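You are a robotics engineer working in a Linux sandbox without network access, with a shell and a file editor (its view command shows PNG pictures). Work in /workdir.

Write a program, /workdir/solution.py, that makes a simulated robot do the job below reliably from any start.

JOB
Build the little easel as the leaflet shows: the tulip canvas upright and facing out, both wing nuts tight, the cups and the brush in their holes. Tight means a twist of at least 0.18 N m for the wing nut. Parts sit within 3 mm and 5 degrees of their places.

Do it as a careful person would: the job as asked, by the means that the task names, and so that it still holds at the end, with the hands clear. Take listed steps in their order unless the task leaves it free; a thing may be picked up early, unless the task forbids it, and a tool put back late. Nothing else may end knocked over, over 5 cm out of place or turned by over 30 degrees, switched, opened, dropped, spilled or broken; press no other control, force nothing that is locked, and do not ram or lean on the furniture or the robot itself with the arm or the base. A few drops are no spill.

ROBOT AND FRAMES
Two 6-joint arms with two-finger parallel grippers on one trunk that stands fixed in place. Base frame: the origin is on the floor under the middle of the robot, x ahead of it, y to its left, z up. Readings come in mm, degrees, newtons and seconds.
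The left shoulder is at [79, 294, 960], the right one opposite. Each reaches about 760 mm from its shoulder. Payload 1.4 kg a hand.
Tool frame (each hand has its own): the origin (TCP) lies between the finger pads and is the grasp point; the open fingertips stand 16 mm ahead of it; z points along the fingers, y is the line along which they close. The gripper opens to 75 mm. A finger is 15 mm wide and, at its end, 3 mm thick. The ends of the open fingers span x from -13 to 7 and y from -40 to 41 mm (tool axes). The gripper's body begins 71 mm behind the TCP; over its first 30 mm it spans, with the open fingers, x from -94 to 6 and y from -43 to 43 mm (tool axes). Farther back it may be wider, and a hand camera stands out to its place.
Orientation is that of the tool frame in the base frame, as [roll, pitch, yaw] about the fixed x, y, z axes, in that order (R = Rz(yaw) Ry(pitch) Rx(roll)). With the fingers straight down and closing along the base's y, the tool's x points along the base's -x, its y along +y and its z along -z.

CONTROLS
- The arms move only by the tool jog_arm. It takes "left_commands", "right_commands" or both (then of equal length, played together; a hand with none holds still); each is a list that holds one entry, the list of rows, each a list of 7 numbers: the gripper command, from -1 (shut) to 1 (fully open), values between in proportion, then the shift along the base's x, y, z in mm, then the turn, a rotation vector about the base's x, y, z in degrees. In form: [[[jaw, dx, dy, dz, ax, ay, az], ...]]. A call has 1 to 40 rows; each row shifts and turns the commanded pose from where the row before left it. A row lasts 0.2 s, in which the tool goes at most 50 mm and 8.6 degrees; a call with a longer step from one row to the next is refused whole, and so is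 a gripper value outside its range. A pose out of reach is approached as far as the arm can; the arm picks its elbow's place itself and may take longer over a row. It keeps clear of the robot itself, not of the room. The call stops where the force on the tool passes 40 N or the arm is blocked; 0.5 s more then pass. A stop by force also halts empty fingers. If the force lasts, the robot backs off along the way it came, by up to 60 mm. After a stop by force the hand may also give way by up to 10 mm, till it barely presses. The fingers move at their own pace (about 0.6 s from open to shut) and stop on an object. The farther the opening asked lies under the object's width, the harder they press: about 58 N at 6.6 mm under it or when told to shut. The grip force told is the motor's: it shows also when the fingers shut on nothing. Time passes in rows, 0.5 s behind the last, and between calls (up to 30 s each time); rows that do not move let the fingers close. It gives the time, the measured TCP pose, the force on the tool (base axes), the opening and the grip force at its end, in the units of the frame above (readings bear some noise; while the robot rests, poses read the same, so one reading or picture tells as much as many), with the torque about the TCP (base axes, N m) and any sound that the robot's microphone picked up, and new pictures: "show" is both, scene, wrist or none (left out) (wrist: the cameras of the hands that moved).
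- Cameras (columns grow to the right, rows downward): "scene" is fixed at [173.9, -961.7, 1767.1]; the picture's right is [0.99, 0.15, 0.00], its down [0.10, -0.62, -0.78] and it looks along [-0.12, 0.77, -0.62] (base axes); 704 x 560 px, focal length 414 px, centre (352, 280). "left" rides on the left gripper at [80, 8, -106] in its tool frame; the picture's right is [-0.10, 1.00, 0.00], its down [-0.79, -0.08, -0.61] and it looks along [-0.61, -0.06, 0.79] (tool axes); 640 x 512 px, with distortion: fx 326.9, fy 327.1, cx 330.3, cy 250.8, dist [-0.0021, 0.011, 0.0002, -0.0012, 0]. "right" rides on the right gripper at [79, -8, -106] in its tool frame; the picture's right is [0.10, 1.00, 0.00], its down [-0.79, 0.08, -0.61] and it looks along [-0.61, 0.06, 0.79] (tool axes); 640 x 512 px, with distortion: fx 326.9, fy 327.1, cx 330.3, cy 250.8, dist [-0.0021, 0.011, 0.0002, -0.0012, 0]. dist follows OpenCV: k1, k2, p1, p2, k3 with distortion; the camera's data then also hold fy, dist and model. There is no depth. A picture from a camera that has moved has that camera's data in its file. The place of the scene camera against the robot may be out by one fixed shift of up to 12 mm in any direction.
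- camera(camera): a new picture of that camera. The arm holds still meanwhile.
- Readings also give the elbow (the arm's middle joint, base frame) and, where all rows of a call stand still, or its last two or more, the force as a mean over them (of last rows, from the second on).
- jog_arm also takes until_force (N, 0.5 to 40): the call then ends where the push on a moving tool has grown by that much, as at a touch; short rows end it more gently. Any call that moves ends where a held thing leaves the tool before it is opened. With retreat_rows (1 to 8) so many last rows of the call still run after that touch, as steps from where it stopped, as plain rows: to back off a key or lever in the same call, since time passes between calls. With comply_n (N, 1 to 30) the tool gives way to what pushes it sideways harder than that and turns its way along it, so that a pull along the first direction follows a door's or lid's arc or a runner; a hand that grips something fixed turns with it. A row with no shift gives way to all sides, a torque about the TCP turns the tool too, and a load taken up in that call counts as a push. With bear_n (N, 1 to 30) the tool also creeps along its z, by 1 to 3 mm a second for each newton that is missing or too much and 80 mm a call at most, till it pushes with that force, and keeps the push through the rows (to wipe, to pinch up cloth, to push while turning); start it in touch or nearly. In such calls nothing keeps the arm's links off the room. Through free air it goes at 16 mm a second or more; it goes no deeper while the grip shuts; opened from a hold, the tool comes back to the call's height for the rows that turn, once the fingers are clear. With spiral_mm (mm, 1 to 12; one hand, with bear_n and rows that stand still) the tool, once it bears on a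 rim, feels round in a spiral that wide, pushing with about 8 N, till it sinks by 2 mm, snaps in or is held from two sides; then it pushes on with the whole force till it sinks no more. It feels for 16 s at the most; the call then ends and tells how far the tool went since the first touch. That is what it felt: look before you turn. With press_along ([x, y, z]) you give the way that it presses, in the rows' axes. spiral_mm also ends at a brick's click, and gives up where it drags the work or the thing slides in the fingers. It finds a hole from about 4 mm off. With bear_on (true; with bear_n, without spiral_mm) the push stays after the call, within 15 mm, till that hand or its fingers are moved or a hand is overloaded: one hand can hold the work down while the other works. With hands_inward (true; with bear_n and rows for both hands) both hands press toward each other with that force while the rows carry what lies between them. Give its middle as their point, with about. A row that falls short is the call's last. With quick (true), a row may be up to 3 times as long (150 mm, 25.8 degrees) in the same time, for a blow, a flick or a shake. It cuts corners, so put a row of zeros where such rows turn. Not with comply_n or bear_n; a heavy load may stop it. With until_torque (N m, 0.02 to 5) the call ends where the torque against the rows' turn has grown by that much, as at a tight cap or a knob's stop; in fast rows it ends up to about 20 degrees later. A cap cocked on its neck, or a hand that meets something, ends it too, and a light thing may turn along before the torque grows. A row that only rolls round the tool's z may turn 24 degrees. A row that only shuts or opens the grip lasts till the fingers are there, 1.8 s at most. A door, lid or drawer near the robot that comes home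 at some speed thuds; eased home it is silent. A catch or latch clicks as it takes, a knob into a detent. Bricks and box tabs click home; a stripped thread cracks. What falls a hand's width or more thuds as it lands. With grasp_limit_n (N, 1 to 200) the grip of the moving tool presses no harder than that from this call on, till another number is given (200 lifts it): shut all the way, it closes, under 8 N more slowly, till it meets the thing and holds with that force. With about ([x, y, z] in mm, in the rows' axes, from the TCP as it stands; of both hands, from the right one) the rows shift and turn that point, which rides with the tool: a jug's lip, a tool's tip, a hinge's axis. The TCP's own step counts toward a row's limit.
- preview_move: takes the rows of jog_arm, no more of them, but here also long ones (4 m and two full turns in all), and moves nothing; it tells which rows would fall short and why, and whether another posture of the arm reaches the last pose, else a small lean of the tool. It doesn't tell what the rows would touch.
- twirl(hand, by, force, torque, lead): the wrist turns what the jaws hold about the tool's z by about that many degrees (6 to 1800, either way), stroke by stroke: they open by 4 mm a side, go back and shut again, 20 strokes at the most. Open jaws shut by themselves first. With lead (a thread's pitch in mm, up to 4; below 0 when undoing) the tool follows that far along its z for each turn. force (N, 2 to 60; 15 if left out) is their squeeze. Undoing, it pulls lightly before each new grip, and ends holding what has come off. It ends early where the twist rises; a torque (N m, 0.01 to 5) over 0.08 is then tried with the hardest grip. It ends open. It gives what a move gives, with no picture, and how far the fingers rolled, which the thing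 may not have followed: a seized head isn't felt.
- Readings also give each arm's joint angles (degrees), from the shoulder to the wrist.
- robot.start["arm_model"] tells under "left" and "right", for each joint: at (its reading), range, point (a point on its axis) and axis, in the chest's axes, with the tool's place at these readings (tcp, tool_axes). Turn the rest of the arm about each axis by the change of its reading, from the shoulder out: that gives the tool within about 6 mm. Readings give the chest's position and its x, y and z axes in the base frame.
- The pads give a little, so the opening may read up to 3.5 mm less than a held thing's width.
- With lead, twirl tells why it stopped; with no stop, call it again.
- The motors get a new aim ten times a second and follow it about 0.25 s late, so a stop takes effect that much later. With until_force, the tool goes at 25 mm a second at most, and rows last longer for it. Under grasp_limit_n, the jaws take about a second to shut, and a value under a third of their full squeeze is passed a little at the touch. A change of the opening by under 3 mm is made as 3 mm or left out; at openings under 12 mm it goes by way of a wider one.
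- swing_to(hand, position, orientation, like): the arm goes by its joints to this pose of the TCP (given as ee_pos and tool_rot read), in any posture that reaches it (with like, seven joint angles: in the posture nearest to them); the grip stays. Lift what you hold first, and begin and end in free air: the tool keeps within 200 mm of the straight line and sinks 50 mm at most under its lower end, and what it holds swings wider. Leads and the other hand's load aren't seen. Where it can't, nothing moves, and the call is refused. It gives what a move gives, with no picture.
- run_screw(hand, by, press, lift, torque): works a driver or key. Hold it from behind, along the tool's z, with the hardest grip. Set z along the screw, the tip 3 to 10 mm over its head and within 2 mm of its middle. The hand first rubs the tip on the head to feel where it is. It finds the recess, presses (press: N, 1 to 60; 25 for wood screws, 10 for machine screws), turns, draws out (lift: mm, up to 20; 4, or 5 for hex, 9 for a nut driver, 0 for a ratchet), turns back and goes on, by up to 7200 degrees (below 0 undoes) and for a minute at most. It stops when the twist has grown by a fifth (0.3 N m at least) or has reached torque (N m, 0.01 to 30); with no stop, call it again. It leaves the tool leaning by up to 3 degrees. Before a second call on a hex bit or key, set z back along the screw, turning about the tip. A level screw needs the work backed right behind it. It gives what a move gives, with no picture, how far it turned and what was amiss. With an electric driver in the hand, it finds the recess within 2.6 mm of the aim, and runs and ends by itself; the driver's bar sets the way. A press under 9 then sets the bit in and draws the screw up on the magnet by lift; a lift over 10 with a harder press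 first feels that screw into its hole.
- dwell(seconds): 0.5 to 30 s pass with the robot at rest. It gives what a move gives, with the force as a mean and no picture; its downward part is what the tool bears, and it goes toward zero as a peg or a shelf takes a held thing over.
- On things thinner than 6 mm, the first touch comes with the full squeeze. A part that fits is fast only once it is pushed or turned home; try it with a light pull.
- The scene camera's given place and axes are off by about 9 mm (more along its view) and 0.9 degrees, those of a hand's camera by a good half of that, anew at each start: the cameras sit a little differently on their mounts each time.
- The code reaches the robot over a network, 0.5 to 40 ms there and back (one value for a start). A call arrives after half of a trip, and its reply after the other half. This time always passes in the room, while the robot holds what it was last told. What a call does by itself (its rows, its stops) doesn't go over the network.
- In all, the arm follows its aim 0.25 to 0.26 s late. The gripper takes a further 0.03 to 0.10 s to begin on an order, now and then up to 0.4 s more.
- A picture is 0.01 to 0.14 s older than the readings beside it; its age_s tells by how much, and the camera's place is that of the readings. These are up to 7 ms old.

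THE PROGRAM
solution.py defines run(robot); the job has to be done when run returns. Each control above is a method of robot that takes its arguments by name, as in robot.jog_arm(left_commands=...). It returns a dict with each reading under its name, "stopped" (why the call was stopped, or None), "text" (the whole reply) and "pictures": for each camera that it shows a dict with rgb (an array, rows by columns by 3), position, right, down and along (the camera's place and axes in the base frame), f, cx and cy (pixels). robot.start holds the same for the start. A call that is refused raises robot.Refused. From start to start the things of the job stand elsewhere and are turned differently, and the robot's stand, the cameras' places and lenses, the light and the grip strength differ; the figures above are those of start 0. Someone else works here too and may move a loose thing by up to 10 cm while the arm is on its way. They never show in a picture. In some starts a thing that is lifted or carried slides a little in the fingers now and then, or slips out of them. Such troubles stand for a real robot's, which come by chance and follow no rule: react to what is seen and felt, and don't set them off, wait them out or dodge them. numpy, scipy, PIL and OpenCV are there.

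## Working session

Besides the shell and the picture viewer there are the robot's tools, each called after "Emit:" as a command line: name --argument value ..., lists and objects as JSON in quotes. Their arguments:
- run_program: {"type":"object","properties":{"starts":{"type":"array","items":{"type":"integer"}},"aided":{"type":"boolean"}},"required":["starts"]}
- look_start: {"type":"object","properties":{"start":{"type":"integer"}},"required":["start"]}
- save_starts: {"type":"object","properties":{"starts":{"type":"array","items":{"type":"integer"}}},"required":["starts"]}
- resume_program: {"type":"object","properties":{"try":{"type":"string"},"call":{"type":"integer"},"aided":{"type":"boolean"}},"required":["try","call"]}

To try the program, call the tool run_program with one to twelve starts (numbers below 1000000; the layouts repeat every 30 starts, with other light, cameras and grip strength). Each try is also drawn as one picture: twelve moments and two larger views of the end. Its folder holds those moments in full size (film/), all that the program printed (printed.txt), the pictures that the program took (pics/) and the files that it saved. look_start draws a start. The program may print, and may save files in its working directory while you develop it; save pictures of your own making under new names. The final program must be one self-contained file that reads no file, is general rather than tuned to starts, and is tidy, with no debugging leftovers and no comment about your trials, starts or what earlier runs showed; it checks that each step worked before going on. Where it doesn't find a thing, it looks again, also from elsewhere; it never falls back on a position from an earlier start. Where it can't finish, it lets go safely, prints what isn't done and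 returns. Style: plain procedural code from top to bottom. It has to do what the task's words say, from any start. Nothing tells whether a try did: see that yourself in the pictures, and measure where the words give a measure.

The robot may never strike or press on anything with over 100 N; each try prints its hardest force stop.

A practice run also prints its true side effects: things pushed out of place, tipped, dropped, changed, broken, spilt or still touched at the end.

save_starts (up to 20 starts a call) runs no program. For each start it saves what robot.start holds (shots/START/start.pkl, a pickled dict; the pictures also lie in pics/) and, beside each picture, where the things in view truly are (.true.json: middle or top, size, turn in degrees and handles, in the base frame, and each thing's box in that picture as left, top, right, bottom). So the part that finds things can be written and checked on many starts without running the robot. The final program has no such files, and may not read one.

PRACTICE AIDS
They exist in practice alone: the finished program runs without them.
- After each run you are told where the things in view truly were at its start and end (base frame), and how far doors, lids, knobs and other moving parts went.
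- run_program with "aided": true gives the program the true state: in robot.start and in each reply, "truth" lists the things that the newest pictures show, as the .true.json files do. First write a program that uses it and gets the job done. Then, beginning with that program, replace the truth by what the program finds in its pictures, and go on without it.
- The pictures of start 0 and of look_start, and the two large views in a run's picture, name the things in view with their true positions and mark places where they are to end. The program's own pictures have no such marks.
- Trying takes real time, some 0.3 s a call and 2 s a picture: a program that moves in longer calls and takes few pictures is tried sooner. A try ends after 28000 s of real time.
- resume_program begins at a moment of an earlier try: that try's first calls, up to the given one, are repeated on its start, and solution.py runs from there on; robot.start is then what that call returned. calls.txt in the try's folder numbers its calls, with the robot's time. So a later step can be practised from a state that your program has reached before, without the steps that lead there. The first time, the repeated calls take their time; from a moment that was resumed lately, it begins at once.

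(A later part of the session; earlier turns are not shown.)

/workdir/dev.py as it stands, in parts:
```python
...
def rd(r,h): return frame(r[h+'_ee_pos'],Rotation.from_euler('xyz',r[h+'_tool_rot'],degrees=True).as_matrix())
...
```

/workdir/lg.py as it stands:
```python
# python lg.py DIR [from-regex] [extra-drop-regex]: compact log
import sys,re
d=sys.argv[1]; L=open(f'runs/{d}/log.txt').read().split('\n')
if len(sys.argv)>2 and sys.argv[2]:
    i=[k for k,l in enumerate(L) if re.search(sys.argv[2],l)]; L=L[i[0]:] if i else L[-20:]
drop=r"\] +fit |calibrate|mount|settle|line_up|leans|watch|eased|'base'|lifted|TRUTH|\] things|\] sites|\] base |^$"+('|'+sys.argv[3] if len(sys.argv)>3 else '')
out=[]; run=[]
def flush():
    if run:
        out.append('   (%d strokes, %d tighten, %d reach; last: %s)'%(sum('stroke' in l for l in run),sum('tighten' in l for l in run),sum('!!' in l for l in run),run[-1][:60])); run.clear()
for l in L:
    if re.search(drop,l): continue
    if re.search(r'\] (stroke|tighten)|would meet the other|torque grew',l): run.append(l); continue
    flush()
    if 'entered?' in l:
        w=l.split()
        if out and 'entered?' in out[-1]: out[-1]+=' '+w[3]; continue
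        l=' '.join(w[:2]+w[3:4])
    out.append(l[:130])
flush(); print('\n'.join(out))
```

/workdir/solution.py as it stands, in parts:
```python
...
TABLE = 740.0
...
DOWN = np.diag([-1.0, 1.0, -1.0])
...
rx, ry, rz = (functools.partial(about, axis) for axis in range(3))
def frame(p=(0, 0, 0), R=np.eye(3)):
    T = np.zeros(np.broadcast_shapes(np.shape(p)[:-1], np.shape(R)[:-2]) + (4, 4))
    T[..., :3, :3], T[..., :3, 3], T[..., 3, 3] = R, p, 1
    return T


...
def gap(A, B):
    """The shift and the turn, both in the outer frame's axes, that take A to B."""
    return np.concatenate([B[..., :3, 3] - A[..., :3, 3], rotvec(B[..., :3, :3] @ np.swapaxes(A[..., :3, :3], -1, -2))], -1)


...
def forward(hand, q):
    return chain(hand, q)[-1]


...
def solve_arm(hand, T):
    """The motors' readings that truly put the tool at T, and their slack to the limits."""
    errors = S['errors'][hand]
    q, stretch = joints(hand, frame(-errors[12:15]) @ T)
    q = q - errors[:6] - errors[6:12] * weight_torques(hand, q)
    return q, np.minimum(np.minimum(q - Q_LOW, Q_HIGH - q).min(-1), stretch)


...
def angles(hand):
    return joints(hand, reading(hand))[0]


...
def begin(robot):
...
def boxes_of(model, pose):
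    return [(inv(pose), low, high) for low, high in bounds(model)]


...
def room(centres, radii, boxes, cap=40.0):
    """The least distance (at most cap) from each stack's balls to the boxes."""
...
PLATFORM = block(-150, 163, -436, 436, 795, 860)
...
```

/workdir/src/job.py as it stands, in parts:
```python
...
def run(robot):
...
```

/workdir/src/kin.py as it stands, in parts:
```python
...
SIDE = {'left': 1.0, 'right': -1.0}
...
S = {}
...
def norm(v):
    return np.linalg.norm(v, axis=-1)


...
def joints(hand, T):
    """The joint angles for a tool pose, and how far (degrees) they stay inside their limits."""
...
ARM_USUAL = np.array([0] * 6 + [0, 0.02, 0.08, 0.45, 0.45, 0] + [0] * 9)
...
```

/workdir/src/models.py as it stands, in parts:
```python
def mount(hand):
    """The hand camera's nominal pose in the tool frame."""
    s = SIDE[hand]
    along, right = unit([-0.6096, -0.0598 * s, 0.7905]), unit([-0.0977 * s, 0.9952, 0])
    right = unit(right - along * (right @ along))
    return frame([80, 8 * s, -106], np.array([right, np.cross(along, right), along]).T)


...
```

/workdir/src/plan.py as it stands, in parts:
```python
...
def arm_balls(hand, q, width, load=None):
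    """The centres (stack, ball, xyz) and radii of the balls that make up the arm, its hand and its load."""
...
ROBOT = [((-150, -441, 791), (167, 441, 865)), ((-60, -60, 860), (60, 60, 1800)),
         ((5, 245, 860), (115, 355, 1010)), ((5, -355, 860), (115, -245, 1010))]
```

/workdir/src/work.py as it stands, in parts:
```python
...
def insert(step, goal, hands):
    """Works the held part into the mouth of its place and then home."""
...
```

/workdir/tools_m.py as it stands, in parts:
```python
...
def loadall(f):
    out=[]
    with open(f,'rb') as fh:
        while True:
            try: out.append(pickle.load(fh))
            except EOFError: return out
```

```bash
cd /workdir && for s in 102 119 91 118 107 98; do echo == $s; grep -E "TROUBLE|screwed|!!|END" runs/043_start$s/log.txt | grep -v "torque grew" | cut -c1-150; done
```

```text
== 102
[459] TROUBLE the fingers missed the washer 2 
[514] TROUBLE the fingers missed the washer 2 
[528] TROUBLE the fingers missed the washer 2 
[744] screwed 2182.19
[975] screwed 2268.72
[1063] END 15 2119.0 203.38
== 119
[69] TROUBLE the fingers missed the base 
[108] TROUBLE the right arm was stopped on its way 
[109] !! right None ['right hand out of reach, approached as far as the arm can: row 3 (row 3: joint 3 at its end (1 is at the shoulder); short by 8.0
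[111] !! right None ['right hand out of reach, approached as far as the arm can: row 3 (row 3: joint 3 at its end (1 is at the shoulder); short by 5.0
[113] TROUBLE the right arm was stopped on its way 
[114] !! right None ['right hand out of reach, approached as far as the arm can: row 2 (row 2: joint 3 at its end (1 is at the shoulder); short by 8.0
[116] !! right None ['right hand out of reach, approached as far as the arm can: row 2 (row 2: joint 3 at its end (1 is at the shoulder); short by 8.0
[118] TROUBLE the right arm was stopped on its way 
[130] TROUBLE the fingers missed the nut 2 
[144] TROUBLE the fingers missed the nut 2 
[146] !! right stopped in row 30 (right hand): the arm was blocked; the commanded pose is now the measured one []
[149] !! right None ['right hand out of reach, approached as far as the arm can: row 4 (row 4: joint 3, 4 at its end (1 is at the shoulder); short by 
[152] !! right None ['right hand out of reach, approached as far as the arm can: row 2 (row 2: joint 4 at its end (1 is at the shoulder); short by 15.
[155] !! right None ['right hand out of reach, approached as far as the arm can: row 2 (row 2: joint 4 at its end (1 is at the shoulder); short by 27.
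[170] TROUBLE the fingers missed the nut 2 
[184] TROUBLE the fingers missed the nut 2 
[612] !! left None ['left hand out of reach, approached as far as the arm can: row 19 (row 19: joint 4 at its end (1 is at the shoulder); short by 5.0
[614] !! left None ['left hand out of reach, approached as far as the arm can: row 2 (row 2: joint 4 at its end (1 is at the shoulder); short by 24.0 
[878] screwed 2234.27
[1071] screwed 2189.23
[1167] END 15 2270.9 206.69
== 91
[432] TROUBLE the crossbar is not where it was 
[717] screwed 2180.46
[900] screwed 2189.42
[1003] END 15 2021.2 157.32
== 118
[119] !! left stopped in row 7 (left hand): the arm was blocked (hand on something outside); the commanded pose is now the measured one []
[122] !! left None ["left hand out of reach, approached as far as the arm can: row 3 (row 3: the arm would meet the robot's body; short by 4.0 mm and 
[220] !! left None ["left hand out of reach, approached as far as the arm can: row 36 (row 36: the arm would meet the robot's body; short by 7.0 mm an
[222] TROUBLE the left arm was stopped on its way 
[239] !! right None ["right hand out of reach, approached as far as the arm can: row 17 (row 17: the arm would meet the robot's body; short by 3.0 mm 
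[241] TROUBLE the right arm was stopped on its way 
[246] !! right None ["right hand out of reach, approached as far as the arm can: row 5 (row 5: the arm would meet the robot's body; short by 5.0 mm an
[248] !! right None ["right hand out of reach, approached as far as the arm can: row 1 (row 1: the arm would meet the robot's body; short by 11.0 mm a
[250] !! right None ["right hand out of reach, approached as far as the arm can: row 1 (row 1: the arm would meet the robot's body; short by 13.0 mm a
[252] !! right None ["right hand out of reach, approached as far as the arm can: row 3 (row 3: the arm would meet the robot's body; short by 4.0 mm an
[701] screwed 2212.86
[880] screwed 2195.95
[1042] END 15 2205.7 376.0
== 107
[113] TROUBLE the base is not where it was 
[227] TROUBLE the upright 2 is not where it was 
[233] !! left None ["left hand out of reach, approached as far as the arm can: row 23 (row 23: the arm would meet the robot's body; short by 7.0 mm an
[235] TROUBLE the left arm was stopped on its way 
[248] !! left None ["left hand out of reach, approached as far as the arm can: row 16 (row 16: the arm would meet the robot's body; short by 3.0 mm an
[250] TROUBLE the left arm was stopped on its way 
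[253] !! right None ["right hand out of reach, approached as far as the arm can: row 25 (row 25: the arm would meet the robot's body; short by 4.0 mm 
[255] TROUBLE the right arm was stopped on its way 
[258] !! left None ["left hand out of reach, approached as far as the arm can: row 21 (row 21: the arm would meet the robot's body; short by 7.0 mm an
[260] TROUBLE the left arm was stopped on its way 
[401] TROUBLE the right arm was stopped on its way 
[408] !! right stopped in row 1 (right hand): the arm was blocked (hand on something outside); the commanded pose is now the measured one []
[410] !! right stopped in row 4 (right hand): the arm was blocked (hand on something outside); the commanded pose is now the measured one []
[413] !! right stopped in row 1 (right hand): the force on the tool passed its limit at 64 N (the readings are from after the stop); the commanded pos
[416] TROUBLE the fingers missed the peg 1 
[545] TROUBLE the canvas is not where it was 
[900] screwed 2203.71
[1091] screwed 2208.72
[1207] END 15 2600.0 417.09
== 98
[790] screwed 2197.08
[977] screwed 2207.27
[992] !! left None ["left hand out of reach, approached as far as the arm can: row 1 (row 1: the arm would meet the robot's body; short by 4.0 mm and 
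[994] !! left None ["left hand out of reach, approached as far as the arm can: row 1 (row 1: the arm would meet the robot's body; short by 22.0 mm and
[998] !! left None ["left hand out of reach, approached as far as the arm can: row 1 (row 1: the arm would meet the robot's body; short by 15.0 mm and
[1000] !! left None ["left hand out of reach, approached as far as the arm can: row 1 (row 1: the arm would meet the robot's body; short by 16.0 mm an
[1002] !! left None ["left hand out of reach, approached as far as the arm can: row 1 (row 1: the arm would meet the robot's body; short by 18.0 mm an
[1004] !! left None ["left hand out of reach, approached as far as the arm can: row 1 (row 1: the arm would meet the robot's body; short by 21.0 mm an
[1006] !! left None ["left hand out of reach, approached as far as the arm can: row 1 (row 1: the arm would meet the robot's body; short by 23.0 mm an
[1008] !! left None ["left hand out of reach, approached as far as the arm can: row 1 (row 1: the arm would meet the robot's body; short by 14.0 mm an
[1010] !! left None ["left hand out of reach, approached as far as the arm can: row 1 (row 1: the arm would meet the robot's body; short by 21.0 mm an
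[1014] !! left None ["left hand out of reach, approached as far as the arm can: row 1 (row 1: the arm would meet the robot's body; short by 25.0 mm an
[1016] !! left None ["left hand out of reach, approached as far as the arm can: row 1 (row 1: the arm would meet the robot's body; short by 28.0 mm an
[1018] !! left None ["left hand out of reach, approached as far as the arm can: row 1 (row 1: the arm would meet the robot's body; short by 29.0 mm an
[1020] !! left None ["left hand out of reach, approached as far as the arm can: row 1 (row 1: the arm would meet the robot's body; short by 21.0 mm an
[1022] !! left None ["left hand out of reach, approached as far as the arm can: row 1 (row 1: the arm would meet the robot's body; short by 22.0 mm an
[1024] !! left None ["left hand out of reach, approached as far as the arm can: row 1 (row 1: the arm would meet the robot's body; short by 24.0 mm an
[1026] !! left None ["left hand out of reach, approached as far as the arm can: row 1 (row 1: the arm would meet the robot's body; short by 21.0 mm an
[1030] !! left None ["left hand out of reach, approached as far as the arm can: row 1 (row 1: the arm would meet the robot's body; short by 24.0 mm an
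[1032] !! left None ["left hand out of reach, approached as far as the arm can: row 1 (row 1: the arm would meet the robot's body; short by 25.0 mm an
[1034] !! left None ["left hand out of reach, approached as far as the arm can: row 1 (row 1: the arm would meet the robot's body; short by 26.0 mm an
[1036] !! left None ["left hand out of reach, approached as far as the arm can: row 1 (row 1: the arm would meet the robot's body; short by 27.0 mm an
[1038] !! left None ["left hand out of reach, approached as far as the arm can: row 1 (row 1: the arm would meet the robot's body; short by 22.0 mm an
[1040] !! left None ["left hand out of reach, approached as far as the arm can: row 1 (row 1: the arm would meet the robot's body; short by 24.0 mm an
[1042] !! left None ["left hand out of reach, approached as far as the arm can: row 1 (row 1: the arm would meet the robot's body; short by 28.0 mm an
[1046] !! left None ["left hand out of reach, approached as far as the arm can: row 1 (row 1: the arm would meet the robot's body; short by 23.0 mm an
[1048] !! left None ["left hand out of reach, approached as far as the arm can: row 1 (row 1: the arm would meet the robot's body; short by 25.0 mm an
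[1050] !! left None ["left hand out of reach, approached as far as the arm can: row 1 (row 1: the arm would meet the robot's body; short by 24.0 mm an
[1052] !! left None ["left hand out of reach, approached as far as the arm can: row 1 (row 1: the arm would meet the robot's body; short by 27.0 mm an
[1054] !! left None ["left hand out of reach, approached as far as the arm can: row 1 (row 1: the arm would meet the robot's body; short by 28.0 mm an
[1056] !! left None ["left hand out of reach, approached as far as the arm can: row 1 (row 1: the arm would meet the robot's body; short by 24.0 mm an
[1058] !! left None ["left hand out of reach, approached as far as the arm can: row 1 (row 1: the arm would meet the robot's body; short by 26.0 mm an
[1062] !! left None ["left hand out of reach, approached as far as the arm can: row 1 (row 1: the arm would meet the robot's body; short by 29.0 mm an
[1064] !! left None ["left hand out of reach, approached as far as the arm can: row 1 (row 1: the arm would meet the robot's body; short by 30.0 mm an
[1066] !! left None ["left hand out of reach, approached as far as the arm can: row 1 (row 1: the arm would meet the robot's body; short by 25.0 mm an
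[1068] !! left None ["left hand out of reach, approached as far as the arm can: row 1 (row 1: the arm would meet the robot's body; short by 24.0 mm an
[1070] !! left None ["left hand out of reach, approached as far as the arm can: row 1 (row 1: the arm would meet the robot's body; short by 26.0 mm an
[1072] !! left None ["left hand out of reach, approached as far as the arm can: row 1 (row 1: the arm would meet the robot's body; short by 29.0 mm an
[1074] !! left None ["left hand out of reach, approached as far as the arm can: row 1 (row 1: the arm would meet the robot's body; short by 24.0 mm an
[1078] !! left None ["left hand out of reach, approached as far as the arm can: row 1 (row 1: the arm would meet the robot's body; short by 26.0 mm an
[1080] !! left None ["left hand out of reach, approached as far as the arm can: row 1 (row 1: the arm would meet the robot's body; short by 28.0 mm an
[1082] !! left None ["left hand out of reach, approached as far as the arm can: row 1 (row 1: the arm would meet the robot's body; short by 28.0 mm an
[1084] !! left None ["left hand out of reach, approached as far as the arm can: row 1 (row 1: the arm would meet the robot's body; short by 30.0 mm an
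[1086] !! left None ["left hand out of reach, approached as far as the arm can: row 1 (row 1: the arm would meet the robot's body; short by 25.0 mm an
[1088] !! left None ["left hand out of reach, approached as far as the arm can: row 1 (row 1: the arm would meet the robot's body; short by 27.0 mm an
[1090] !! left None ["left hand out of reach, approached as far as the arm can: row 1 (row 1: the arm would meet the robot's body; short by 30.0 mm an
[1094] !! left None ["left hand out of reach, approached as far as the arm can: row 1 (row 1: the arm would meet the robot's body; short by 25.0 mm an
[1096] !! left None ["left hand out of reach, approached as far as the arm can: row 1 (row 1: the arm would meet the robot's body; short by 27.0 mm an
[1098] !! left None ["left hand out of reach, approached as far as the arm can: row 1 (row 1: the arm would meet the robot's body; short by 27.0 mm an
[1100] !! left None ["left hand out of reach, approached as far as the arm can: row 1 (row 1: the arm would meet the robot's body; short by 28.0 mm an
[1102] !! left None ["left hand out of reach, approached as far as the arm can: row 1 (row 1: the arm would meet the robot's body; short by 24.0 mm an
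[1104] !! left None ["left hand out of reach, approached as far as the arm can: row 1 (row 1: the arm would meet the robot's body; short by 26.0 mm an
[1106] !! left None ["left hand out of reach, approached as far as the arm can: row 1 (row 1: the arm would meet the robot's body; short by 29.0 mm an
[1110] !! left None ["left hand out of reach, approached as far as the arm can: row 1 (row 1: the arm would meet the robot's body; short by 30.0 mm an
[1112] !! left None ["left hand out of reach, approached as far as the arm can: row 1 (row 1: the arm would meet the robot's body; short by 26.0 mm an
[1114] !! left None ["left hand out of reach, approached as far as the arm can: row 1 (row 1: the arm would meet the robot's body; short by 27.0 mm an
[1116] !! left None ["left hand out of reach, approached as far as the arm can: row 1 (row 1: the arm would meet the robot's body; short by 27.0 mm an
[1118] !! left None ["left hand out of reach, approached as far as the arm can: row 1 (row 1: the arm would meet the robot's body; short by 28.0 mm an
[1120] !! left None ["left hand out of reach, approached as far as the arm can: row 1 (row 1: the arm would meet the robot's body; short by 30.0 mm an
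[1122] !! left None ["left hand out of reach, approached as far as the arm can: row 1 (row 1: the arm would meet the robot's body; short by 28.0 mm an
[1126] !! left None ["left hand out of reach, approached as far as the arm can: row 1 (row 1: the arm would meet the robot's body; short by 29.0 mm an
[1128] !! left None ["left hand out of reach, approached as far as the arm can: row 1 (row 1: the arm would meet the robot's body; short by 29.0 mm an
[1130] !! left None ["left hand out of reach, approached as far as the arm can: row 1 (row 1: the arm would meet the robot's body; short by 30.0 mm an
[1132] !! left None ["left hand out of reach, approached as far as the arm can: row 1 (row 1: the arm would meet the robot's body; short by 26.0 mm an
[1134] !! left None ["left hand out of reach, approached as far as the arm can: row 1 (row 1: the arm would meet the robot's body; short by 28.0 mm an
[1136] !! left None ["left hand out of reach, approached as far as the arm can: row 1 (row 1: the arm would meet the robot's body; short by 28.0 mm an
[1138] !! left None ["left hand out of reach, approached as far as the arm can: row 1 (row 1: the arm would meet the robot's body; short by 27.0 mm an
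< truncated lines 137-180 >
...et the robot's body; short by 29.0 mm an
[1259] !! left None ["left hand out of reach, approached as far as the arm can: row 1 (row 1: the arm would meet the robot's body; short by 21.0 mm an
[1261] !! left None ["left hand out of reach, approached as far as the arm can: row 1 (row 1: the arm would meet the robot's body; short by 21.0 mm an
[1263] !! left None ["left hand out of reach, approached as far as the arm can: row 1 (row 1: the arm would meet the robot's body; short by 20.0 mm an
[1265] !! left None ["left hand out of reach, approached as far as the arm can: row 1 (row 1: the arm would meet the robot's body; short by 21.0 mm an
[1267] !! left None ["left hand out of reach, approached as far as the arm can: row 1 (row 1: the arm would meet the robot's body; short by 17.0 mm an
[1269] !! left None ["left hand out of reach, approached as far as the arm can: row 1 (row 1: the arm would meet the robot's body; short by 20.0 mm an
[1271] !! left None ["left hand out of reach, approached as far as the arm can: row 1 (row 1: the arm would meet the robot's body; short by 21.0 mm an
[1275] !! left None ["left hand out of reach, approached as far as the arm can: row 1 (row 1: the arm would meet the robot's body; short by 23.0 mm an
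[1277] !! left None ["left hand out of reach, approached as far as the arm can: row 1 (row 1: the arm would meet the robot's body; short by 19.0 mm an
[1279] !! left None ["left hand out of reach, approached as far as the arm can: row 1 (row 1: the arm would meet the robot's body; short by 20.0 mm an
[1281] !! left None ["left hand out of reach, approached as far as the arm can: row 1 (row 1: the arm would meet the robot's body; short by 21.0 mm an
[1283] !! left None ["left hand out of reach, approached as far as the arm can: row 1 (row 1: the arm would meet the robot's body; short by 23.0 mm an
[1285] !! left None ["left hand out of reach, approached as far as the arm can: row 1 (row 1: the arm would meet the robot's body; short by 26.0 mm an
[1287] !! left None ["left hand out of reach, approached as far as the arm can: row 1 (row 1: the arm would meet the robot's body; short by 27.0 mm an
[1291] !! left None ["left hand out of reach, approached as far as the arm can: row 1 (row 1: the arm would meet the robot's body; short by 30.0 mm an
[1293] !! left None ["left hand out of reach, approached as far as the arm can: row 1 (row 1: the arm would meet the robot's body; short by 22.0 mm an
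[1295] !! left None ["left hand out of reach, approached as far as the arm can: row 1 (row 1: the arm would meet the robot's body; short by 22.0 mm an
[1297] !! left None ["left hand out of reach, approached as far as the arm can: row 1 (row 1: the arm would meet the robot's body; short by 22.0 mm an
[1299] !! left None ["left hand out of reach, approached as far as the arm can: row 1 (row 1: the arm would meet the robot's body; short by 19.0 mm an
[1301] !! left None ["left hand out of reach, approached as far as the arm can: row 1 (row 1: the arm would meet the robot's body; short by 21.0 mm an
[1303] !! left None ["left hand out of reach, approached as far as the arm can: row 1 (row 1: the arm would meet the robot's body; short by 23.0 mm an
[1307] !! left None ["left hand out of reach, approached as far as the arm can: row 1 (row 1: the arm would meet the robot's body; short by 24.0 mm an
[1309] !! left None ["left hand out of reach, approached as far as the arm can: row 1 (row 1: the arm would meet the robot's body; short by 20.0 mm an
[1311] !! left None ["left hand out of reach, approached as far as the arm can: row 1 (row 1: the arm would meet the robot's body; short by 21.0 mm an
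[1313] !! left None ["left hand out of reach, approached as far as the arm can: row 1 (row 1: the arm would meet the robot's body; short by 22.0 mm an
[1315] !! left None ["left hand out of reach, approached as far as the arm can: row 1 (row 1: the arm would meet the robot's body; short by 24.0 mm an
[1317] !! left None ["left hand out of reach, approached as far as the arm can: row 1 (row 1: the arm would meet the robot's body; short by 26.0 mm an
[1319] !! left None ["left hand out of reach, approached as far as the arm can: row 1 (row 1: the arm would meet the robot's body; short by 27.0 mm an
[1323] !! left None ["left hand out of reach, approached as far as the arm can: row 1 (row 1: the arm would meet the robot's body; short by 28.0 mm an
[1325] !! left None ["left hand out of reach, approached as far as the arm can: row 1 (row 1: the arm would meet the robot's body; short by 23.0 mm an
[1327] !! left None ["left hand out of reach, approached as far as the arm can: row 1 (row 1: the arm would meet the robot's body; short by 23.0 mm an
[1329] !! left None ["left hand out of reach, approached as far as the arm can: row 1 (row 1: the arm would meet the robot's body; short by 23.0 mm an
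[1331] !! left None ["left hand out of reach, approached as far as the arm can: row 1 (row 1: the arm would meet the robot's body; short by 20.0 mm an
[1333] !! left None ["left hand out of reach, approached as far as the arm can: row 1 (row 1: the arm would meet the robot's body; short by 22.0 mm an
[1335] !! left None ["left hand out of reach, approached as far as the arm can: row 1 (row 1: the arm would meet the robot's body; short by 23.0 mm an
[1339] !! left None ["left hand out of reach, approached as far as the arm can: row 1 (row 1: the arm would meet the robot's body; short by 24.0 mm an
[1341] !! left None ["left hand out of reach, approached as far as the arm can: row 1 (row 1: the arm would meet the robot's body; short by 21.0 mm an
[1343] !! left None ["left hand out of reach, approached as far as the arm can: row 1 (row 1: the arm would meet the robot's body; short by 22.0 mm an
[1345] !! left None ["left hand out of reach, approached as far as the arm can: row 1 (row 1: the arm would meet the robot's body; short by 19.0 mm an
[1347] !! left None ["left hand out of reach, approached as far as the arm can: row 1 (row 1: the arm would meet the robot's body; short by 24.0 mm an
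[1349] !! left None ["left hand out of reach, approached as far as the arm can: row 1 (row 1: the arm would meet the robot's body; short by 26.0 mm an
[1351] !! left None ["left hand out of reach, approached as far as the arm can: row 1 (row 1: the arm would meet the robot's body; short by 26.0 mm an
[1355] !! left None ["left hand out of reach, approached as far as the arm can: row 1 (row 1: the arm would meet the robot's body; short by 23.0 mm an
[1357] !! left None ["left hand out of reach, approached as far as the arm can: row 1 (row 1: the arm would meet the robot's body; short by 23.0 mm an
[1359] !! left None ["left hand out of reach, approached as far as the arm can: row 1 (row 1: the arm would meet the robot's body; short by 23.0 mm an
[1361] !! left None ["left hand out of reach, approached as far as the arm can: row 1 (row 1: the arm would meet the robot's body; short by 23.0 mm an
[1363] !! left None ["left hand out of reach, approached as far as the arm can: row 1 (row 1: the arm would meet the robot's body; short by 21.0 mm an
[1365] !! left None ["left hand out of reach, approached as far as the arm can: row 1 (row 1: the arm would meet the robot's body; short by 22.0 mm an
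[1367] !! left None ["left hand out of reach, approached as far as the arm can: row 1 (row 1: the arm would meet the robot's body; short by 23.0 mm an
[1371] !! left None ["left hand out of reach, approached as far as the arm can: row 1 (row 1: the arm would meet the robot's body; short by 24.0 mm an
[1373] !! left None ["left hand out of reach, approached as far as the arm can: row 1 (row 1: the arm would meet the robot's body; short by 21.0 mm an
[1375] !! left None ["left hand out of reach, approached as far as the arm can: row 1 (row 1: the arm would meet the robot's body; short by 22.0 mm an
[1377] !! left None ["left hand out of reach, approached as far as the arm can: row 1 (row 1: the arm would meet the robot's body; short by 20.0 mm an
[1379] !! left None ["left hand out of reach, approached as far as the arm can: row 1 (row 1: the arm would meet the robot's body; short by 21.0 mm an
[1381] !! left None ["left hand out of reach, approached as far as the arm can: row 1 (row 1: the arm would meet the robot's body; short by 22.0 mm an
[1383] !! left None ["left hand out of reach, approached as far as the arm can: row 1 (row 1: the arm would meet the robot's body; short by 22.0 mm an
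[1387] !! left None ["left hand out of reach, approached as far as the arm can: row 1 (row 1: the arm would meet the robot's body; short by 23.0 mm an
[1389] !! left None ["left hand out of reach, approached as far as the arm can: row 1 (row 1: the arm would meet the robot's body; short by 23.0 mm an
[1391] !! left None ["left hand out of reach, approached as far as the arm can: row 1 (row 1: the arm would meet the robot's body; short by 23.0 mm an
[1393] !! left None ["left hand out of reach, approached as far as the arm can: row 1 (row 1: the arm would meet the robot's body; short by 23.0 mm an
[1395] !! left None ["left hand out of reach, approached as far as the arm can: row 1 (row 1: the arm would meet the robot's body; short by 22.0 mm an
[1396] TROUBLE the cup 1 did not go in 
[1397] !! left None ["left hand out of reach, approached as far as the arm can: row 1 (row 1: the arm would meet the robot's body; short by 22.0 mm an
[1431] TROUBLE the easel is not where it was 
[1568] TROUBLE the cup 2 did not go in 
[1573] TROUBLE the right arm was stopped on its way 
[1701] TROUBLE the cup 1 did not go in 
[1706] TROUBLE the left arm was stopped on its way 
[1796] !! right None ["right hand out of reach, approached as far as the arm can: row 1 (row 1: the arm would meet the robot's body; short by 4.0 mm a
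[1798] !! right None ["right hand out of reach, approached as far as the arm can: row 1 (row 1: the arm would meet the robot's body; short by 19.0 mm 
[1800] !! right None ["right hand out of reach, approached as far as the arm can: row 1 (row 1: the arm would meet the robot's body; short by 19.0 mm 
[1802] !! right None ["right hand out of reach, approached as far as the arm can: row 1 (row 1: the arm would meet the robot's body; short by 15.0 mm 
[1806] !! right None ["right hand out of reach, approached as far as the arm can: row 1 (row 1: the arm would meet the robot's body; short by 18.0 mm 
[1808] !! right None ["right hand out of reach, approached as far as the arm can: row 1 (row 1: the arm would meet the robot's body; short by 26.0 mm 
[1810] !! right None ["right hand out of reach, approached as far as the arm can: row 1 (row 1: the arm would meet the robot's body; short by 25.0 mm 
[1812] !! right None ["right hand out of reach, approached as far as the arm can: row 1 (row 1: the arm would meet the robot's body; short by 24.0 mm 
[1814] !! right None ["right hand out of reach, approached as far as the arm can: row 1 (row 1: the arm would meet the robot's body; short by 15.0 mm 
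[1816] !! right None ["right hand out of reach, approached as far as the arm can: row 1 (row 1: the arm would meet the robot's body; short by 15.0 mm 
[1818] !! right None ["right hand out of reach, approached as far as the arm can: row 1 (row 1: the arm would meet the robot's body; short by 15.0 mm 
[1822] !! right None ["right hand out of reach, approached as far as the arm can: row 1 (row 1: the arm would meet the robot's body; short by 16.0 mm 
[1824] !! right None ["right hand out of reach, approached as far as the arm can: row 1 (row 1: the arm would meet the robot's body; short by 18.0 mm 
[1826] !! right None ["right hand out of reach, approached as far as the arm can: row 1 (row 1: the arm would meet the robot's body; short by 18.0 mm 
[1828] !! right None ["right hand out of reach, approached as far as the arm can: row 1 (row 1: the arm would meet the robot's body; short by 14.0 mm 
[1830] !! right None ["right hand out of reach, approached as far as the arm can: row 1 (row 1: the arm would meet the robot's body; short by 18.0 mm 
[1832] !! right None ["right hand out of reach, approached as far as the arm can: row 1 (row 1: the arm would meet the robot's body; short by 14.0 mm 
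[1834] !! right None ["right hand out of reach, approached as far as the arm can: row 1 (row 1: the arm would meet the robot's body; short by 14.0 mm 
[1838] !! right None ["right hand out of reach, approached as far as the arm can: row 1 (row 1: the arm would meet the robot's body; short by 14.0 mm 
[1840] !! right None ["right hand out of reach, approached as far as the arm can: row 1 (row 1: the arm would meet the robot's body; short by 14.0 mm 
[1842] !! right None ["right hand out of reach, approached as far as the arm can: row 1 (row 1: the arm would meet the robot's body; short by 14.0 mm 
[1844] !! right None ["right hand out of reach, approached as far as the arm can: row 1 (row 1: the arm would meet the robot's body; short by 14.0 mm 
[1846] !! right None ["right hand out of reach, approached as far as the arm can: row 1 (row 1: the arm would meet the robot's body; short by 14.0 mm 
[1848] !! right None ["right hand out of reach, approached as far as the arm can: row 1 (row 1: the arm would meet the robot's body; short by 13.0 mm 
[1850] !! right None ["right hand out of reach, approached as far as the arm can: row 1 (row 1: the arm would meet the robot's body; short by 7.0 mm a
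[1854] !! right None ["right hand out of reach, approached as far as the arm can: row 1 (row 1: the arm would meet the robot's body; short by 9.0 mm a
[1856] !! right None ["right hand out of reach, approached as far as the arm can: row 1 (row 1: the arm would meet the robot's body; short by 11.0 mm 
[1858] !! right None ['right hand out of reach, approached as far as the arm can: row 3 (row 3: the arm would meet the other arm; short by 11.0 mm and
[1860] !! right None ['right hand out of reach, approached as far as the arm can: row 1 (row 1: the arm would meet the other arm; short by 12.0 mm and
[1862] !! right stopped in row 3 (right hand): the force on the tool passed its limit at 40 N (the readings are from after the stop); the commanded po
[1866] !! right None ['right hand out of reach, approached as far as the arm can: row 4 (row 4: the arm would meet the other arm; short by 5.0 mm and 
[1868] !! right None ['right hand out of reach, approached as far as the arm can: row 1 (row 1: the arm would meet the other arm; short by 10.0 mm and
[1870] !! right None ['right hand out of reach, approached as far as the arm can: row 1 (row 1: the arm would meet the other arm; short by 11.0 mm and
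[1872] !! right None ['right hand out of reach, approached as far as the arm can: row 1 (row 1: the arm would meet the other arm; short by 8.0 mm and 
[1880] TROUBLE the cup 1 is not where it was 
[1899] TROUBLE the easel is not where it was 
[1987] END 15 3239.0 213.72
```

```bash
cd /workdir && python - <<'E'
s=open('lg.py').read()
s=s.replace("r'\\] (stroke|tighten)|would meet the other|torque grew'","r'\\] (stroke|tighten)|out of reach, app|torque grew'")
s=s.replace("last: %s)'%(sum('stroke' in l for l in run),sum('tighten' in l for l in run),sum('!!' in l for l in run),run[-1][:60]))","last: %s)'%(sum('stroke' in l for l in run),sum('tighten' in l for l in run),sum('!!' in l for l in run),re.sub(r'None.*?\\(row','(row',run[-1])[:70]))")
s=s.replace("flush(); print('\\n'.join(out))","flush()\nres=[]\nfor l in out:\n    if len(res)>1 and ('entered?' in l and 'entered?' in res[-2] and 'reach;' in res[-1]): res.pop(); res[-1]+=' '+l.split()[-1]; continue\n    res.append(l)\nprint('\\n'.join(res[:int(sys.argv[4]) if len(sys.argv)>4 else 110]))")
open('lg.py','w').write(s)
E
cat src/kin.py | sed -n 60,185p; sed -n 1,40p dev.py | cut -c1-160
```

```text
    return T


def shift(x=0.0, y=0.0, z=0.0):
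    return frame(np.stack(np.broadcast_arrays(x, y, z), -1))


def inv(T):
    R = np.swapaxes(T[..., :3, :3], -1, -2)
    return frame(-(R @ T[..., :3, 3:])[..., 0], R)


def apply(T, P):
    P = np.asarray(P, float)
    return P @ np.swapaxes(T[..., :3, :3], -1, -2) + (T[..., :3, 3] if P.ndim == 1 or T.ndim == 2 else T[..., None, :3, 3])


def twist(x):
    return frame(x[..., :3], rot(x[..., 3:]))


def untwist(T):
    return np.concatenate([T[..., :3, 3], rotvec(T[..., :3, :3])], -1)


def adjoint(T):
    """Turns a small shift and turn in the frame T into one in the frame that T is given in."""
    R = T[:3, :3]
    return np.block([[R, np.radians(np.cross(T[:3, 3], R.T).T)], [np.zeros((3, 3)), R]])


def gap(A, B):
    """The shift and the turn, both in the outer frame's axes, that take A to B."""
    return np.concatenate([B[..., :3, 3] - A[..., :3, 3], rotvec(B[..., :3, :3] @ np.swapaxes(A[..., :3, :3], -1, -2))], -1)


def between(A, B, count):
    d = gap(A, B) * np.arange(1, count + 1)[:, None] / count
    return frame(A[:3, 3] + d[:, :3], rot(d[:, 3:]) @ A[:3, :3])


def yaw_of(T):
    return np.degrees(np.arctan2(T[..., 1, 0], T[..., 0, 0]))


def wrap(angle, period=360.0):
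    return (angle + period / 2) % period - period / 2


# ---------------------------------------------------------------- the arms

def chain(hand, q):
    """The frames of the six joints and of the tool."""
    s = SIDE[hand]
    links = [shift(60, 300 * s, 960) @ rz(-s * q[..., 0])]
    for step in (shift(20) @ ry(q[..., 1]), shift(z=264) @ ry(q[..., 2] - 90), shift(245, 0, 60) @ ry(q[..., 3] - 90),
                 shift(z=-74) @ rx(s * (q[..., 4] - 90)), rz(s * q[..., 5]), frame([-44, 0, -166.3], DOWN)):
        links.append(links[-1] @ step)
    return links


def forward(hand, q):
    return chain(hand, q)[-1]


def joints(hand, T):
    """The joint angles for a tool pose, and how far (degrees) they stay inside their limits."""
    s = SIDE[hand]
    w = apply(T, WRIST) - [60, 300 * s, 960]
    head = np.degrees(np.arctan2(w[..., 1], w[..., 0]))
    M = (rz(-head) @ T)[..., :3, :3] @ DOWN
    pitch = np.arctan2(M[..., 0, 2], M[..., 2, 2])
    side = np.degrees(np.arcsin(np.clip(-M[..., 1, 2], -1, 1)))
    roll = np.degrees(np.arctan2(M[..., 1, 0], M[..., 1, 1]))
    r = np.hypot(w[..., 0], w[..., 1]) - 20 + 74 * np.sin(pitch)
    z = w[..., 2] + 74 * np.cos(pitch)
    d, fore = np.hypot(r, z), np.hypot(245, 60)
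    bend = np.arccos(np.clip((d * d - 264 ** 2 - fore ** 2) / (2 * 264 * fore), -1, 1))
    q2 = np.degrees(np.arctan2(r, z) - np.arctan2(fore * np.sin(bend), 264 + fore * np.cos(bend)))
    q3 = np.degrees(bend + np.arctan2(60, 245))
    q = np.stack([-s * head, q2, q3, np.degrees(pitch) + 180 - q2 - q3, 90 + s * side, s * roll], -1)
    return q, (512 - d) * 0.5


def joint_axes(hand, links):
    s = SIDE[hand]
    picks = ((2, -s), (1, 1), (1, 1), (1, 1), (0, s), (2, s))
    return np.stack([sign * link[..., :3, k] for link, (k, sign) in zip(links, picks)], -2)


def weight_torques(hand, q):
    """The torques (N m) that the arm's own weight puts on its joints."""
    links = chain(hand, q)
    at = np.stack([link[..., :3, 3] for link in links[:6]], -2)
    masses = [((at[..., j, :] + at[..., j + 1, :]) / 2, kg, j) for j, kg in ((1, 1.4), (2, 1.0), (3, 0.45))]
    moment = 0
    for centre, kg, last in masses + [(apply(links[6], [-40, 0, -100]), 0.9, 5)]:
        moment = moment + np.cross(centre[..., None, :] - at, -0.00981 * kg * UP) * (np.arange(6) <= last)[:, None]
    return (joint_axes(hand, links) * moment).sum(-1)


# An arm's errors: 6 joint offsets, 6 joint compliances, the shoulder's shift and the camera's shift and turn.
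ARM_USUAL = np.array([0] * 6 + [0, 0.02, 0.08, 0.45, 0.45, 0] + [0] * 9)
ARM_SPREAD = np.array([0.5, 0.8, 0.8, 2, 1.5, 3] + [1e-3, 0.02, 0.08, 0.2, 0.3, 1e-3] + [2.5, 2.5, 3] + [0.4, 0.4, 0.7, 0.2, 0.2, 0.15])


def true_joints(hand, q):
    errors = S['errors'][hand]
    return q + errors[:6] + errors[6:12] * weight_torques(hand, q + errors[:6])


def true_pose(hand, q):
    """Where the tool truly is when the motors read q."""
    return frame(S['errors'][hand][12:15]) @ forward(hand, true_joints(hand, q))


def solve_arm(hand, T):
    """The motors' readings that truly put the tool at T, and their slack to the limits."""
    errors = S['errors'][hand]
    q, stretch = joints(hand, frame(-errors[12:15]) @ T)
    q = q - errors[:6] - errors[6:12] * weight_torques(hand, q)
    return q, np.minimum(np.minimum(q - Q_LOW, Q_HIGH - q).min(-1), stretch)


def camera_pose(hand, q):
    return true_pose(hand, q) @ S['mount'][hand] @ twist(S['errors'][hand][15:])
import sys,os,glob
os.chdir('/workdir')
for f in ('kin','vis','models','parts','ctl','plan','find'):
    if os.path.exists(f'src/{f}.py'): exec(compile(open(f'src/{f}.py').read(),f'src/{f}.py','exec'))
from tools_m import *
np.set_printoptions(precision=2,suppress=True,linewidth=180)
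def campose(p): return frame(p['position'],Rotation.from_matrix(np.array([p['right'],p['down'],p['along']]).T).as_matrix())
def draw(view,items,scale=3,crop=None,pad=15,flip=True):
    im=view['rgb'][:,:,::-1].astype(np.uint8); uvs=[]
    for model,C,*o in items:
        pts,_,_=contour(view,model,C,*o); uvs.append(project(view,apply(C,pts)))
    if crop is None:
        a=np.vstack(uvs); crop=(max(0,int(a[:,0].min()-pad)),max(0,int(a[:,1].min()-pad)),int(a[:,0].max()+pad),int(a[:,1].max()+pad))
    im=im[crop[1]:crop[3],crop[0]:crop[2]]
    if scale>50: scale=scale/max(im.shape[:2])
    im=cv2.resize(im,None,fx=scale,fy=scale,interpolation=cv2.INTER_CUBIC)
    for k,uv in enumerate(uvs):
        for u,v in (uv-crop[:2]+0.5)*scale-0.5: cv2.circle(im,(int(u*8),int(v*8)),8,((255,255,0),(255,0,255),(0,255,0),(0,0,255))[k%4],-1,cv2.LINE_AA,3)
    return np.ascontiguousarray(im[::-1,::-1]) if flip else im
def rectify(view,C,x0,x1,y0,y1,z,s=6,grid=10):
    g=np.stack(np.meshgrid(x0+(np.arange((x1-x0)*s))/s,y1-np.arange((y1-y0)*s)/s,[z]),-1)[:,:,0]
    im=sample(view['rgb'],project(view,apply(C,g)))[:,:,::-1].astype(np.uint8).copy(); ov=im.copy()
    for x in range(int(np.ceil(x0/grid))*grid,x1,grid):
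        cv2.line(ov,((x-x0)*s,0),((x-x0)*s,9999),(255,255,255),1); cv2.putText(im,str(x),((x-x0)*s+1,10),0,0.35,(255,255,0),1)
    for y in range(int(np.ceil(y0/grid))*grid,y1,grid):
        cv2.line(ov,(0,(y1-y)*s),(9999,(y1-y)*s),(255,255,255),1); cv2.putText(im,str(y),(0,(y1-y)*s-1),0,0.35,(255,255,0),1)
    return cv2.addWeighted(im,0.75,ov,0.25,0)
import json
def run_views(d):
    """views of a run (lazy): list of dicts with 'file'"""
    vs=loadall(d+'/views.pk'); fs=[f for f in sorted(glob.glob(d+'/pics/*.png'),key=lambda f:int(os.path.basename(f).split('_')[0])) if not os.path.basename(f).
    if len(fs)!=len(vs): print("count mismatch",len(fs),len(vs)); fs=fs[-len(vs):]
    for v,f in zip(vs,fs): v['file']=f
    return vs
def full(v):
    w=make_view({'rgb':cv2.imread(v['file'])[:,:,::-1],'f':v['fx'],'fy':v['fy'],'cx':v['cx'],'cy':v['cy'],'dist':v['dist']}); w.update(v)
    w['blocked']=cover(w,gripper(round(v['opening'])),inv(v['mount']),3); return w
def rd(r,h): return frame(r[h+'_ee_pos'],Rotation.from_euler('xyz',r[h+'_tool_rot'],degrees=True).as_matrix())
def log(*a): pass
def truth_pose(t):
```

```bash
cd /workdir && cat > tmp/body.py <<'E'
import sys; sys.path.insert(0,'/workdir')
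from dev import *
import re
S.update(errors={h:ARM_USUAL*0 for h in SIDE}, mount={h:mount(h) for h in SIDE})
rows=[]
for d in sorted(glob.glob('runs/04[0-3]_*'))+sorted(glob.glob('runs/039_*')):
    if not os.path.exists(d+'/calls.pk'): continue
    last=-99
    for c in loadall(d+'/calls.pk'):
        t=c['now']['text']
        if "robot's body" in t:
            if c['n']-last>30:
                h=c['hand']; T=rd(c['now'],h); q=joints(h,T)[0]
                cen,rad=arm_balls(h,q,c['now'][h+'_opening'])
                per=[]
                for low,high in [((-150,-436,795),(163,436,860))]+ROBOT[1:]:
                    low,high=np.array(low,float),np.array(high,float)
                    out=np.abs(cen-(low+high)/2)-(high-low)/2
                    dist=norm(np.maximum(out,0))+np.minimum(out.max(-1),0)-rad
                    per.append((round(dist.min(),1),int(dist.argmin())-len(rad)))
                m=re.search(r"row (\d+): the arm would meet the robot's body; short by ([\d.]+)",t)
                print(d[5:],c['n'],h,'row',m.group(1),'/',c['rows'],'q',q.round(0),'tcp',T[:3,3].round(0),per[0],per[1],per[2 if h=='left' else 3])
            last=c['n']
E
python tmp/body.py | sed 's/np.float64//g' | cut -c1-220
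```

```text
042_start23 913 right row 2 / 2 q [ 63.  33. 106.  13. 122.  56.] tcp [320.  81. 818.] ((2.2), -8) ((72.5), -3) ((147.0), -4)
043_start107 233 left row 23 / 29 q [ 41.  35. 111.  51.  56. -39.] tcp [208.  75. 801.] ((33.5), -70) ((132.4), -4) ((134.6), -8)
043_start118 122 left row 3 / 40 q [-61.  44. 116.  64.  74.  74.] tcp [223. 419. 790.] ((-6.0), -41) ((358.4), -69) ((93.3), -39)
043_start118 220 left row 36 / 40 q [ 46.  29. 106.  55.  50. -39.] tcp [203.  27. 852.] ((28.3), -70) ((120.7), -4) ((146.1), -4)
043_start95 160 left row 7 / 23 q [-58.   5. 130.  61.  86.  49.] tcp [186. 416. 872.] ((3.5), -67) ((227.4), -4) ((72.1), -69)
043_start98 992 left row 1 / 2 q [ 59.  23. 117.  13. 118.  49.] tcp [313. -26. 831.] ((0.1), -8) ((81.3), -3) ((151.6), -4)
043_start98 1796 right row 1 / 35 q [ 55.  16. 135.  -9. 116.  33.] tcp [318. -18. 820.] ((5.3), -8) ((82.3), -5) ((133.8), -1)
```

```bash
cd /workdir && cp solution.py tmp/solution_043.py && cat build.sh && cat > src/t9.py <<'E'


def run(robot):
    import re
    begin(robot)
    for h in SIDE: S['errors'][h]=ARM_USUAL*0
    hand='left'; rng=np.random.default_rng(1); out=[]
    box=boxes_of(PLATFORM,np.eye(4))
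    def free(T,width):
        q,sl=solve_arm(hand,T); c,r=arm_balls(hand,q,width); return room(c,r,box,80.),sl,(c[...,2]-r).min(1)-TABLE
    while len(out)<700:
        R=rz(rng.uniform(-180,180))@ry(rng.uniform(-65,40))@rx(rng.uniform(-35,35))@frame(R=DOWN)
        way=np.array([(-1,0,0),(-1,0,0),(-1,0,0),(0,0,-1),(-.7,0,-.7)][rng.integers(5)],float)
        p=np.array([420,rng.uniform(-100,400),rng.uniform(755,870)]) if way[2]==0 else np.array([rng.uniform(170,300),rng.uniform(-50,400),1000]) if way[0]==0 else np.array([rng.uniform(300,450),rng.uniform(-50,400),1000])
        T=frame(p+way*np.arange(0,300,1.5)[:,None])@R
        f,sl,h=free(T,75)
        k=np.argmax(f<35)
        if k==0 or k+36>=len(T) or sl[k:k+36].min()<2 or h[k:k+36].min()<0 or f[k+35]>0: continue
        T=T[k:k+36]
        q0=angles(hand); q1=solve_arm(hand,T[0])[0]
        mid=forward(hand,np.linspace(q0,q1,5)[1:4]); mid[:,2,3]+=[0,10,10]
        P=np.concatenate([[S['aim'][hand]],mid,T])
        rows=np.column_stack([np.ones(len(P)-1),gap(P[:-1],P[1:])]).tolist()
        try: r=robot.preview_move(left_commands=[rows])
        except robot.Refused as e: print(e); out.append(None); continue
        out.append((T,r['text']))
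        if len(out)<3: print(r['text'][:700])
    pickle.dump(out,open('probe.pk','wb'))
E
./build.sh t9.py; tail -3 solution.py
```

```text
#!/bin/bash
cd /workdir/src; cat kin.py vis.py models.py parts.py devlog.py ctl.py plan.py work.py "$@" > ../solution.py
cd ..; python lint.py
UNDEFINED centred in free_spots
UNDEFINED on_table in free_spots
UNDEFINED on_table in pushes
        out.append((T,r['text']))
        if len(out)<3: print(r['text'][:700])
    pickle.dump(out,open('probe.pk','wb'))
```

Emit:
run_program --starts '[0]' --aided true

```text
start 0: the program ran to its end; ended at 32 s after 700 calls; force stops 0; side effects: none; picture: runs/044_start0/film.png
truly, at the start (base frame, mm): easel base middle [482.0, 7.0, 753.0], turned -89.0 degrees; canvas ledge middle [475.0, -245.0, 753.0], turned -88.0 degrees; tulip canvas middle [575.0, 260.0, 790.0], turned -90.0 degrees; canvas clamp middle [490.0, 239.0, 746.0], turned 73.0 degrees; easel crossbar middle [344.0, -123.0, 746.0], turned -68.0 degrees; red paintbrush middle [565.0, -180.0, 809.0], turned -90.0 degrees; easel upright middle [405.0, 288.0, 748.0], turned 90.0 degrees; ledge peg middle [503.0, 370.0, 747.0], turned 92.0 degrees; washer middle [565.0, -235.0, 757.0], turned -90.0 degrees; dipper cup middle [622.0, 44.0, 761.0], turned -170.0 degrees; easel upright middle [333.0, 310.0, 748.0], turned 87.0 degrees; ledge peg middle [616.0, -47.0, 747.0], turned 160.0 degrees; washer middle [565.0, -280.0, 757.0], turned -90.0 degrees; dipper cup middle [301.0, -260.0, 761.0], turned 176.0 degrees; wing nut middle [303.0, 11.0, 748.0], turned 142.0 degrees; wing nut middle [633.0, -249.0, 748.0], turned -74.0 degrees
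truly, at the end (base frame, mm): easel base middle [482.0, 7.0, 753.0], turned -89.0 degrees; canvas ledge middle [475.0, -245.0, 753.0], turned -88.0 degrees; tulip canvas middle [575.0, 260.0, 790.0], turned -90.0 degrees; canvas clamp middle [490.0, 239.0, 746.0], turned 73.0 degrees; easel crossbar middle [344.0, -123.0, 746.0], turned -68.0 degrees; red paintbrush middle [565.0, -180.0, 809.0], turned -90.0 degrees; easel upright middle [405.0, 288.0, 748.0], turned 90.0 degrees; ledge peg middle [503.0, 370.0, 747.0], turned 92.0 degrees; washer middle [565.0, -235.0, 757.0], turned -90.0 degrees; dipper cup middle [622.0, 44.0, 761.0], turned -170.0 degrees; easel upright middle [333.0, 310.0, 748.0], turned 87.0 degrees; ledge peg middle [616.0, -47.0, 747.0], turned 160.0 degrees; washer middle [565.0, -280.0, 757.0], turned -90.0 degrees; dipper cup middle [301.0, -260.0, 761.0], turned 176.0 degrees; wing nut middle [303.0, 11.0, 748.0], turned 142.0 degrees; wing nut middle [633.0, -249.0, 748.0], turned -74.0 degrees
left hand would fall short: row 37, 38, 39 (row 37: the arm would meet the robot's body; short by 4.0 mm and 0.0 degrees; no clear posture reaches the last pose from here; it does with the tool turned by [11.0, 20.0, -19.0] degrees about the base axes)
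left hand would fall short: row 26, 27, 28, 29, 30, 31, 32, 33, 34, 35, 36, 37, 38, 39 (row 26: the arm would meet the robot's body; short by 3.0 mm and 0.0 degrees; no clear posture reaches the last pose from here; it does with the tool turned by [-6.0, 13.0, 4.0] degrees about the base axes)
```

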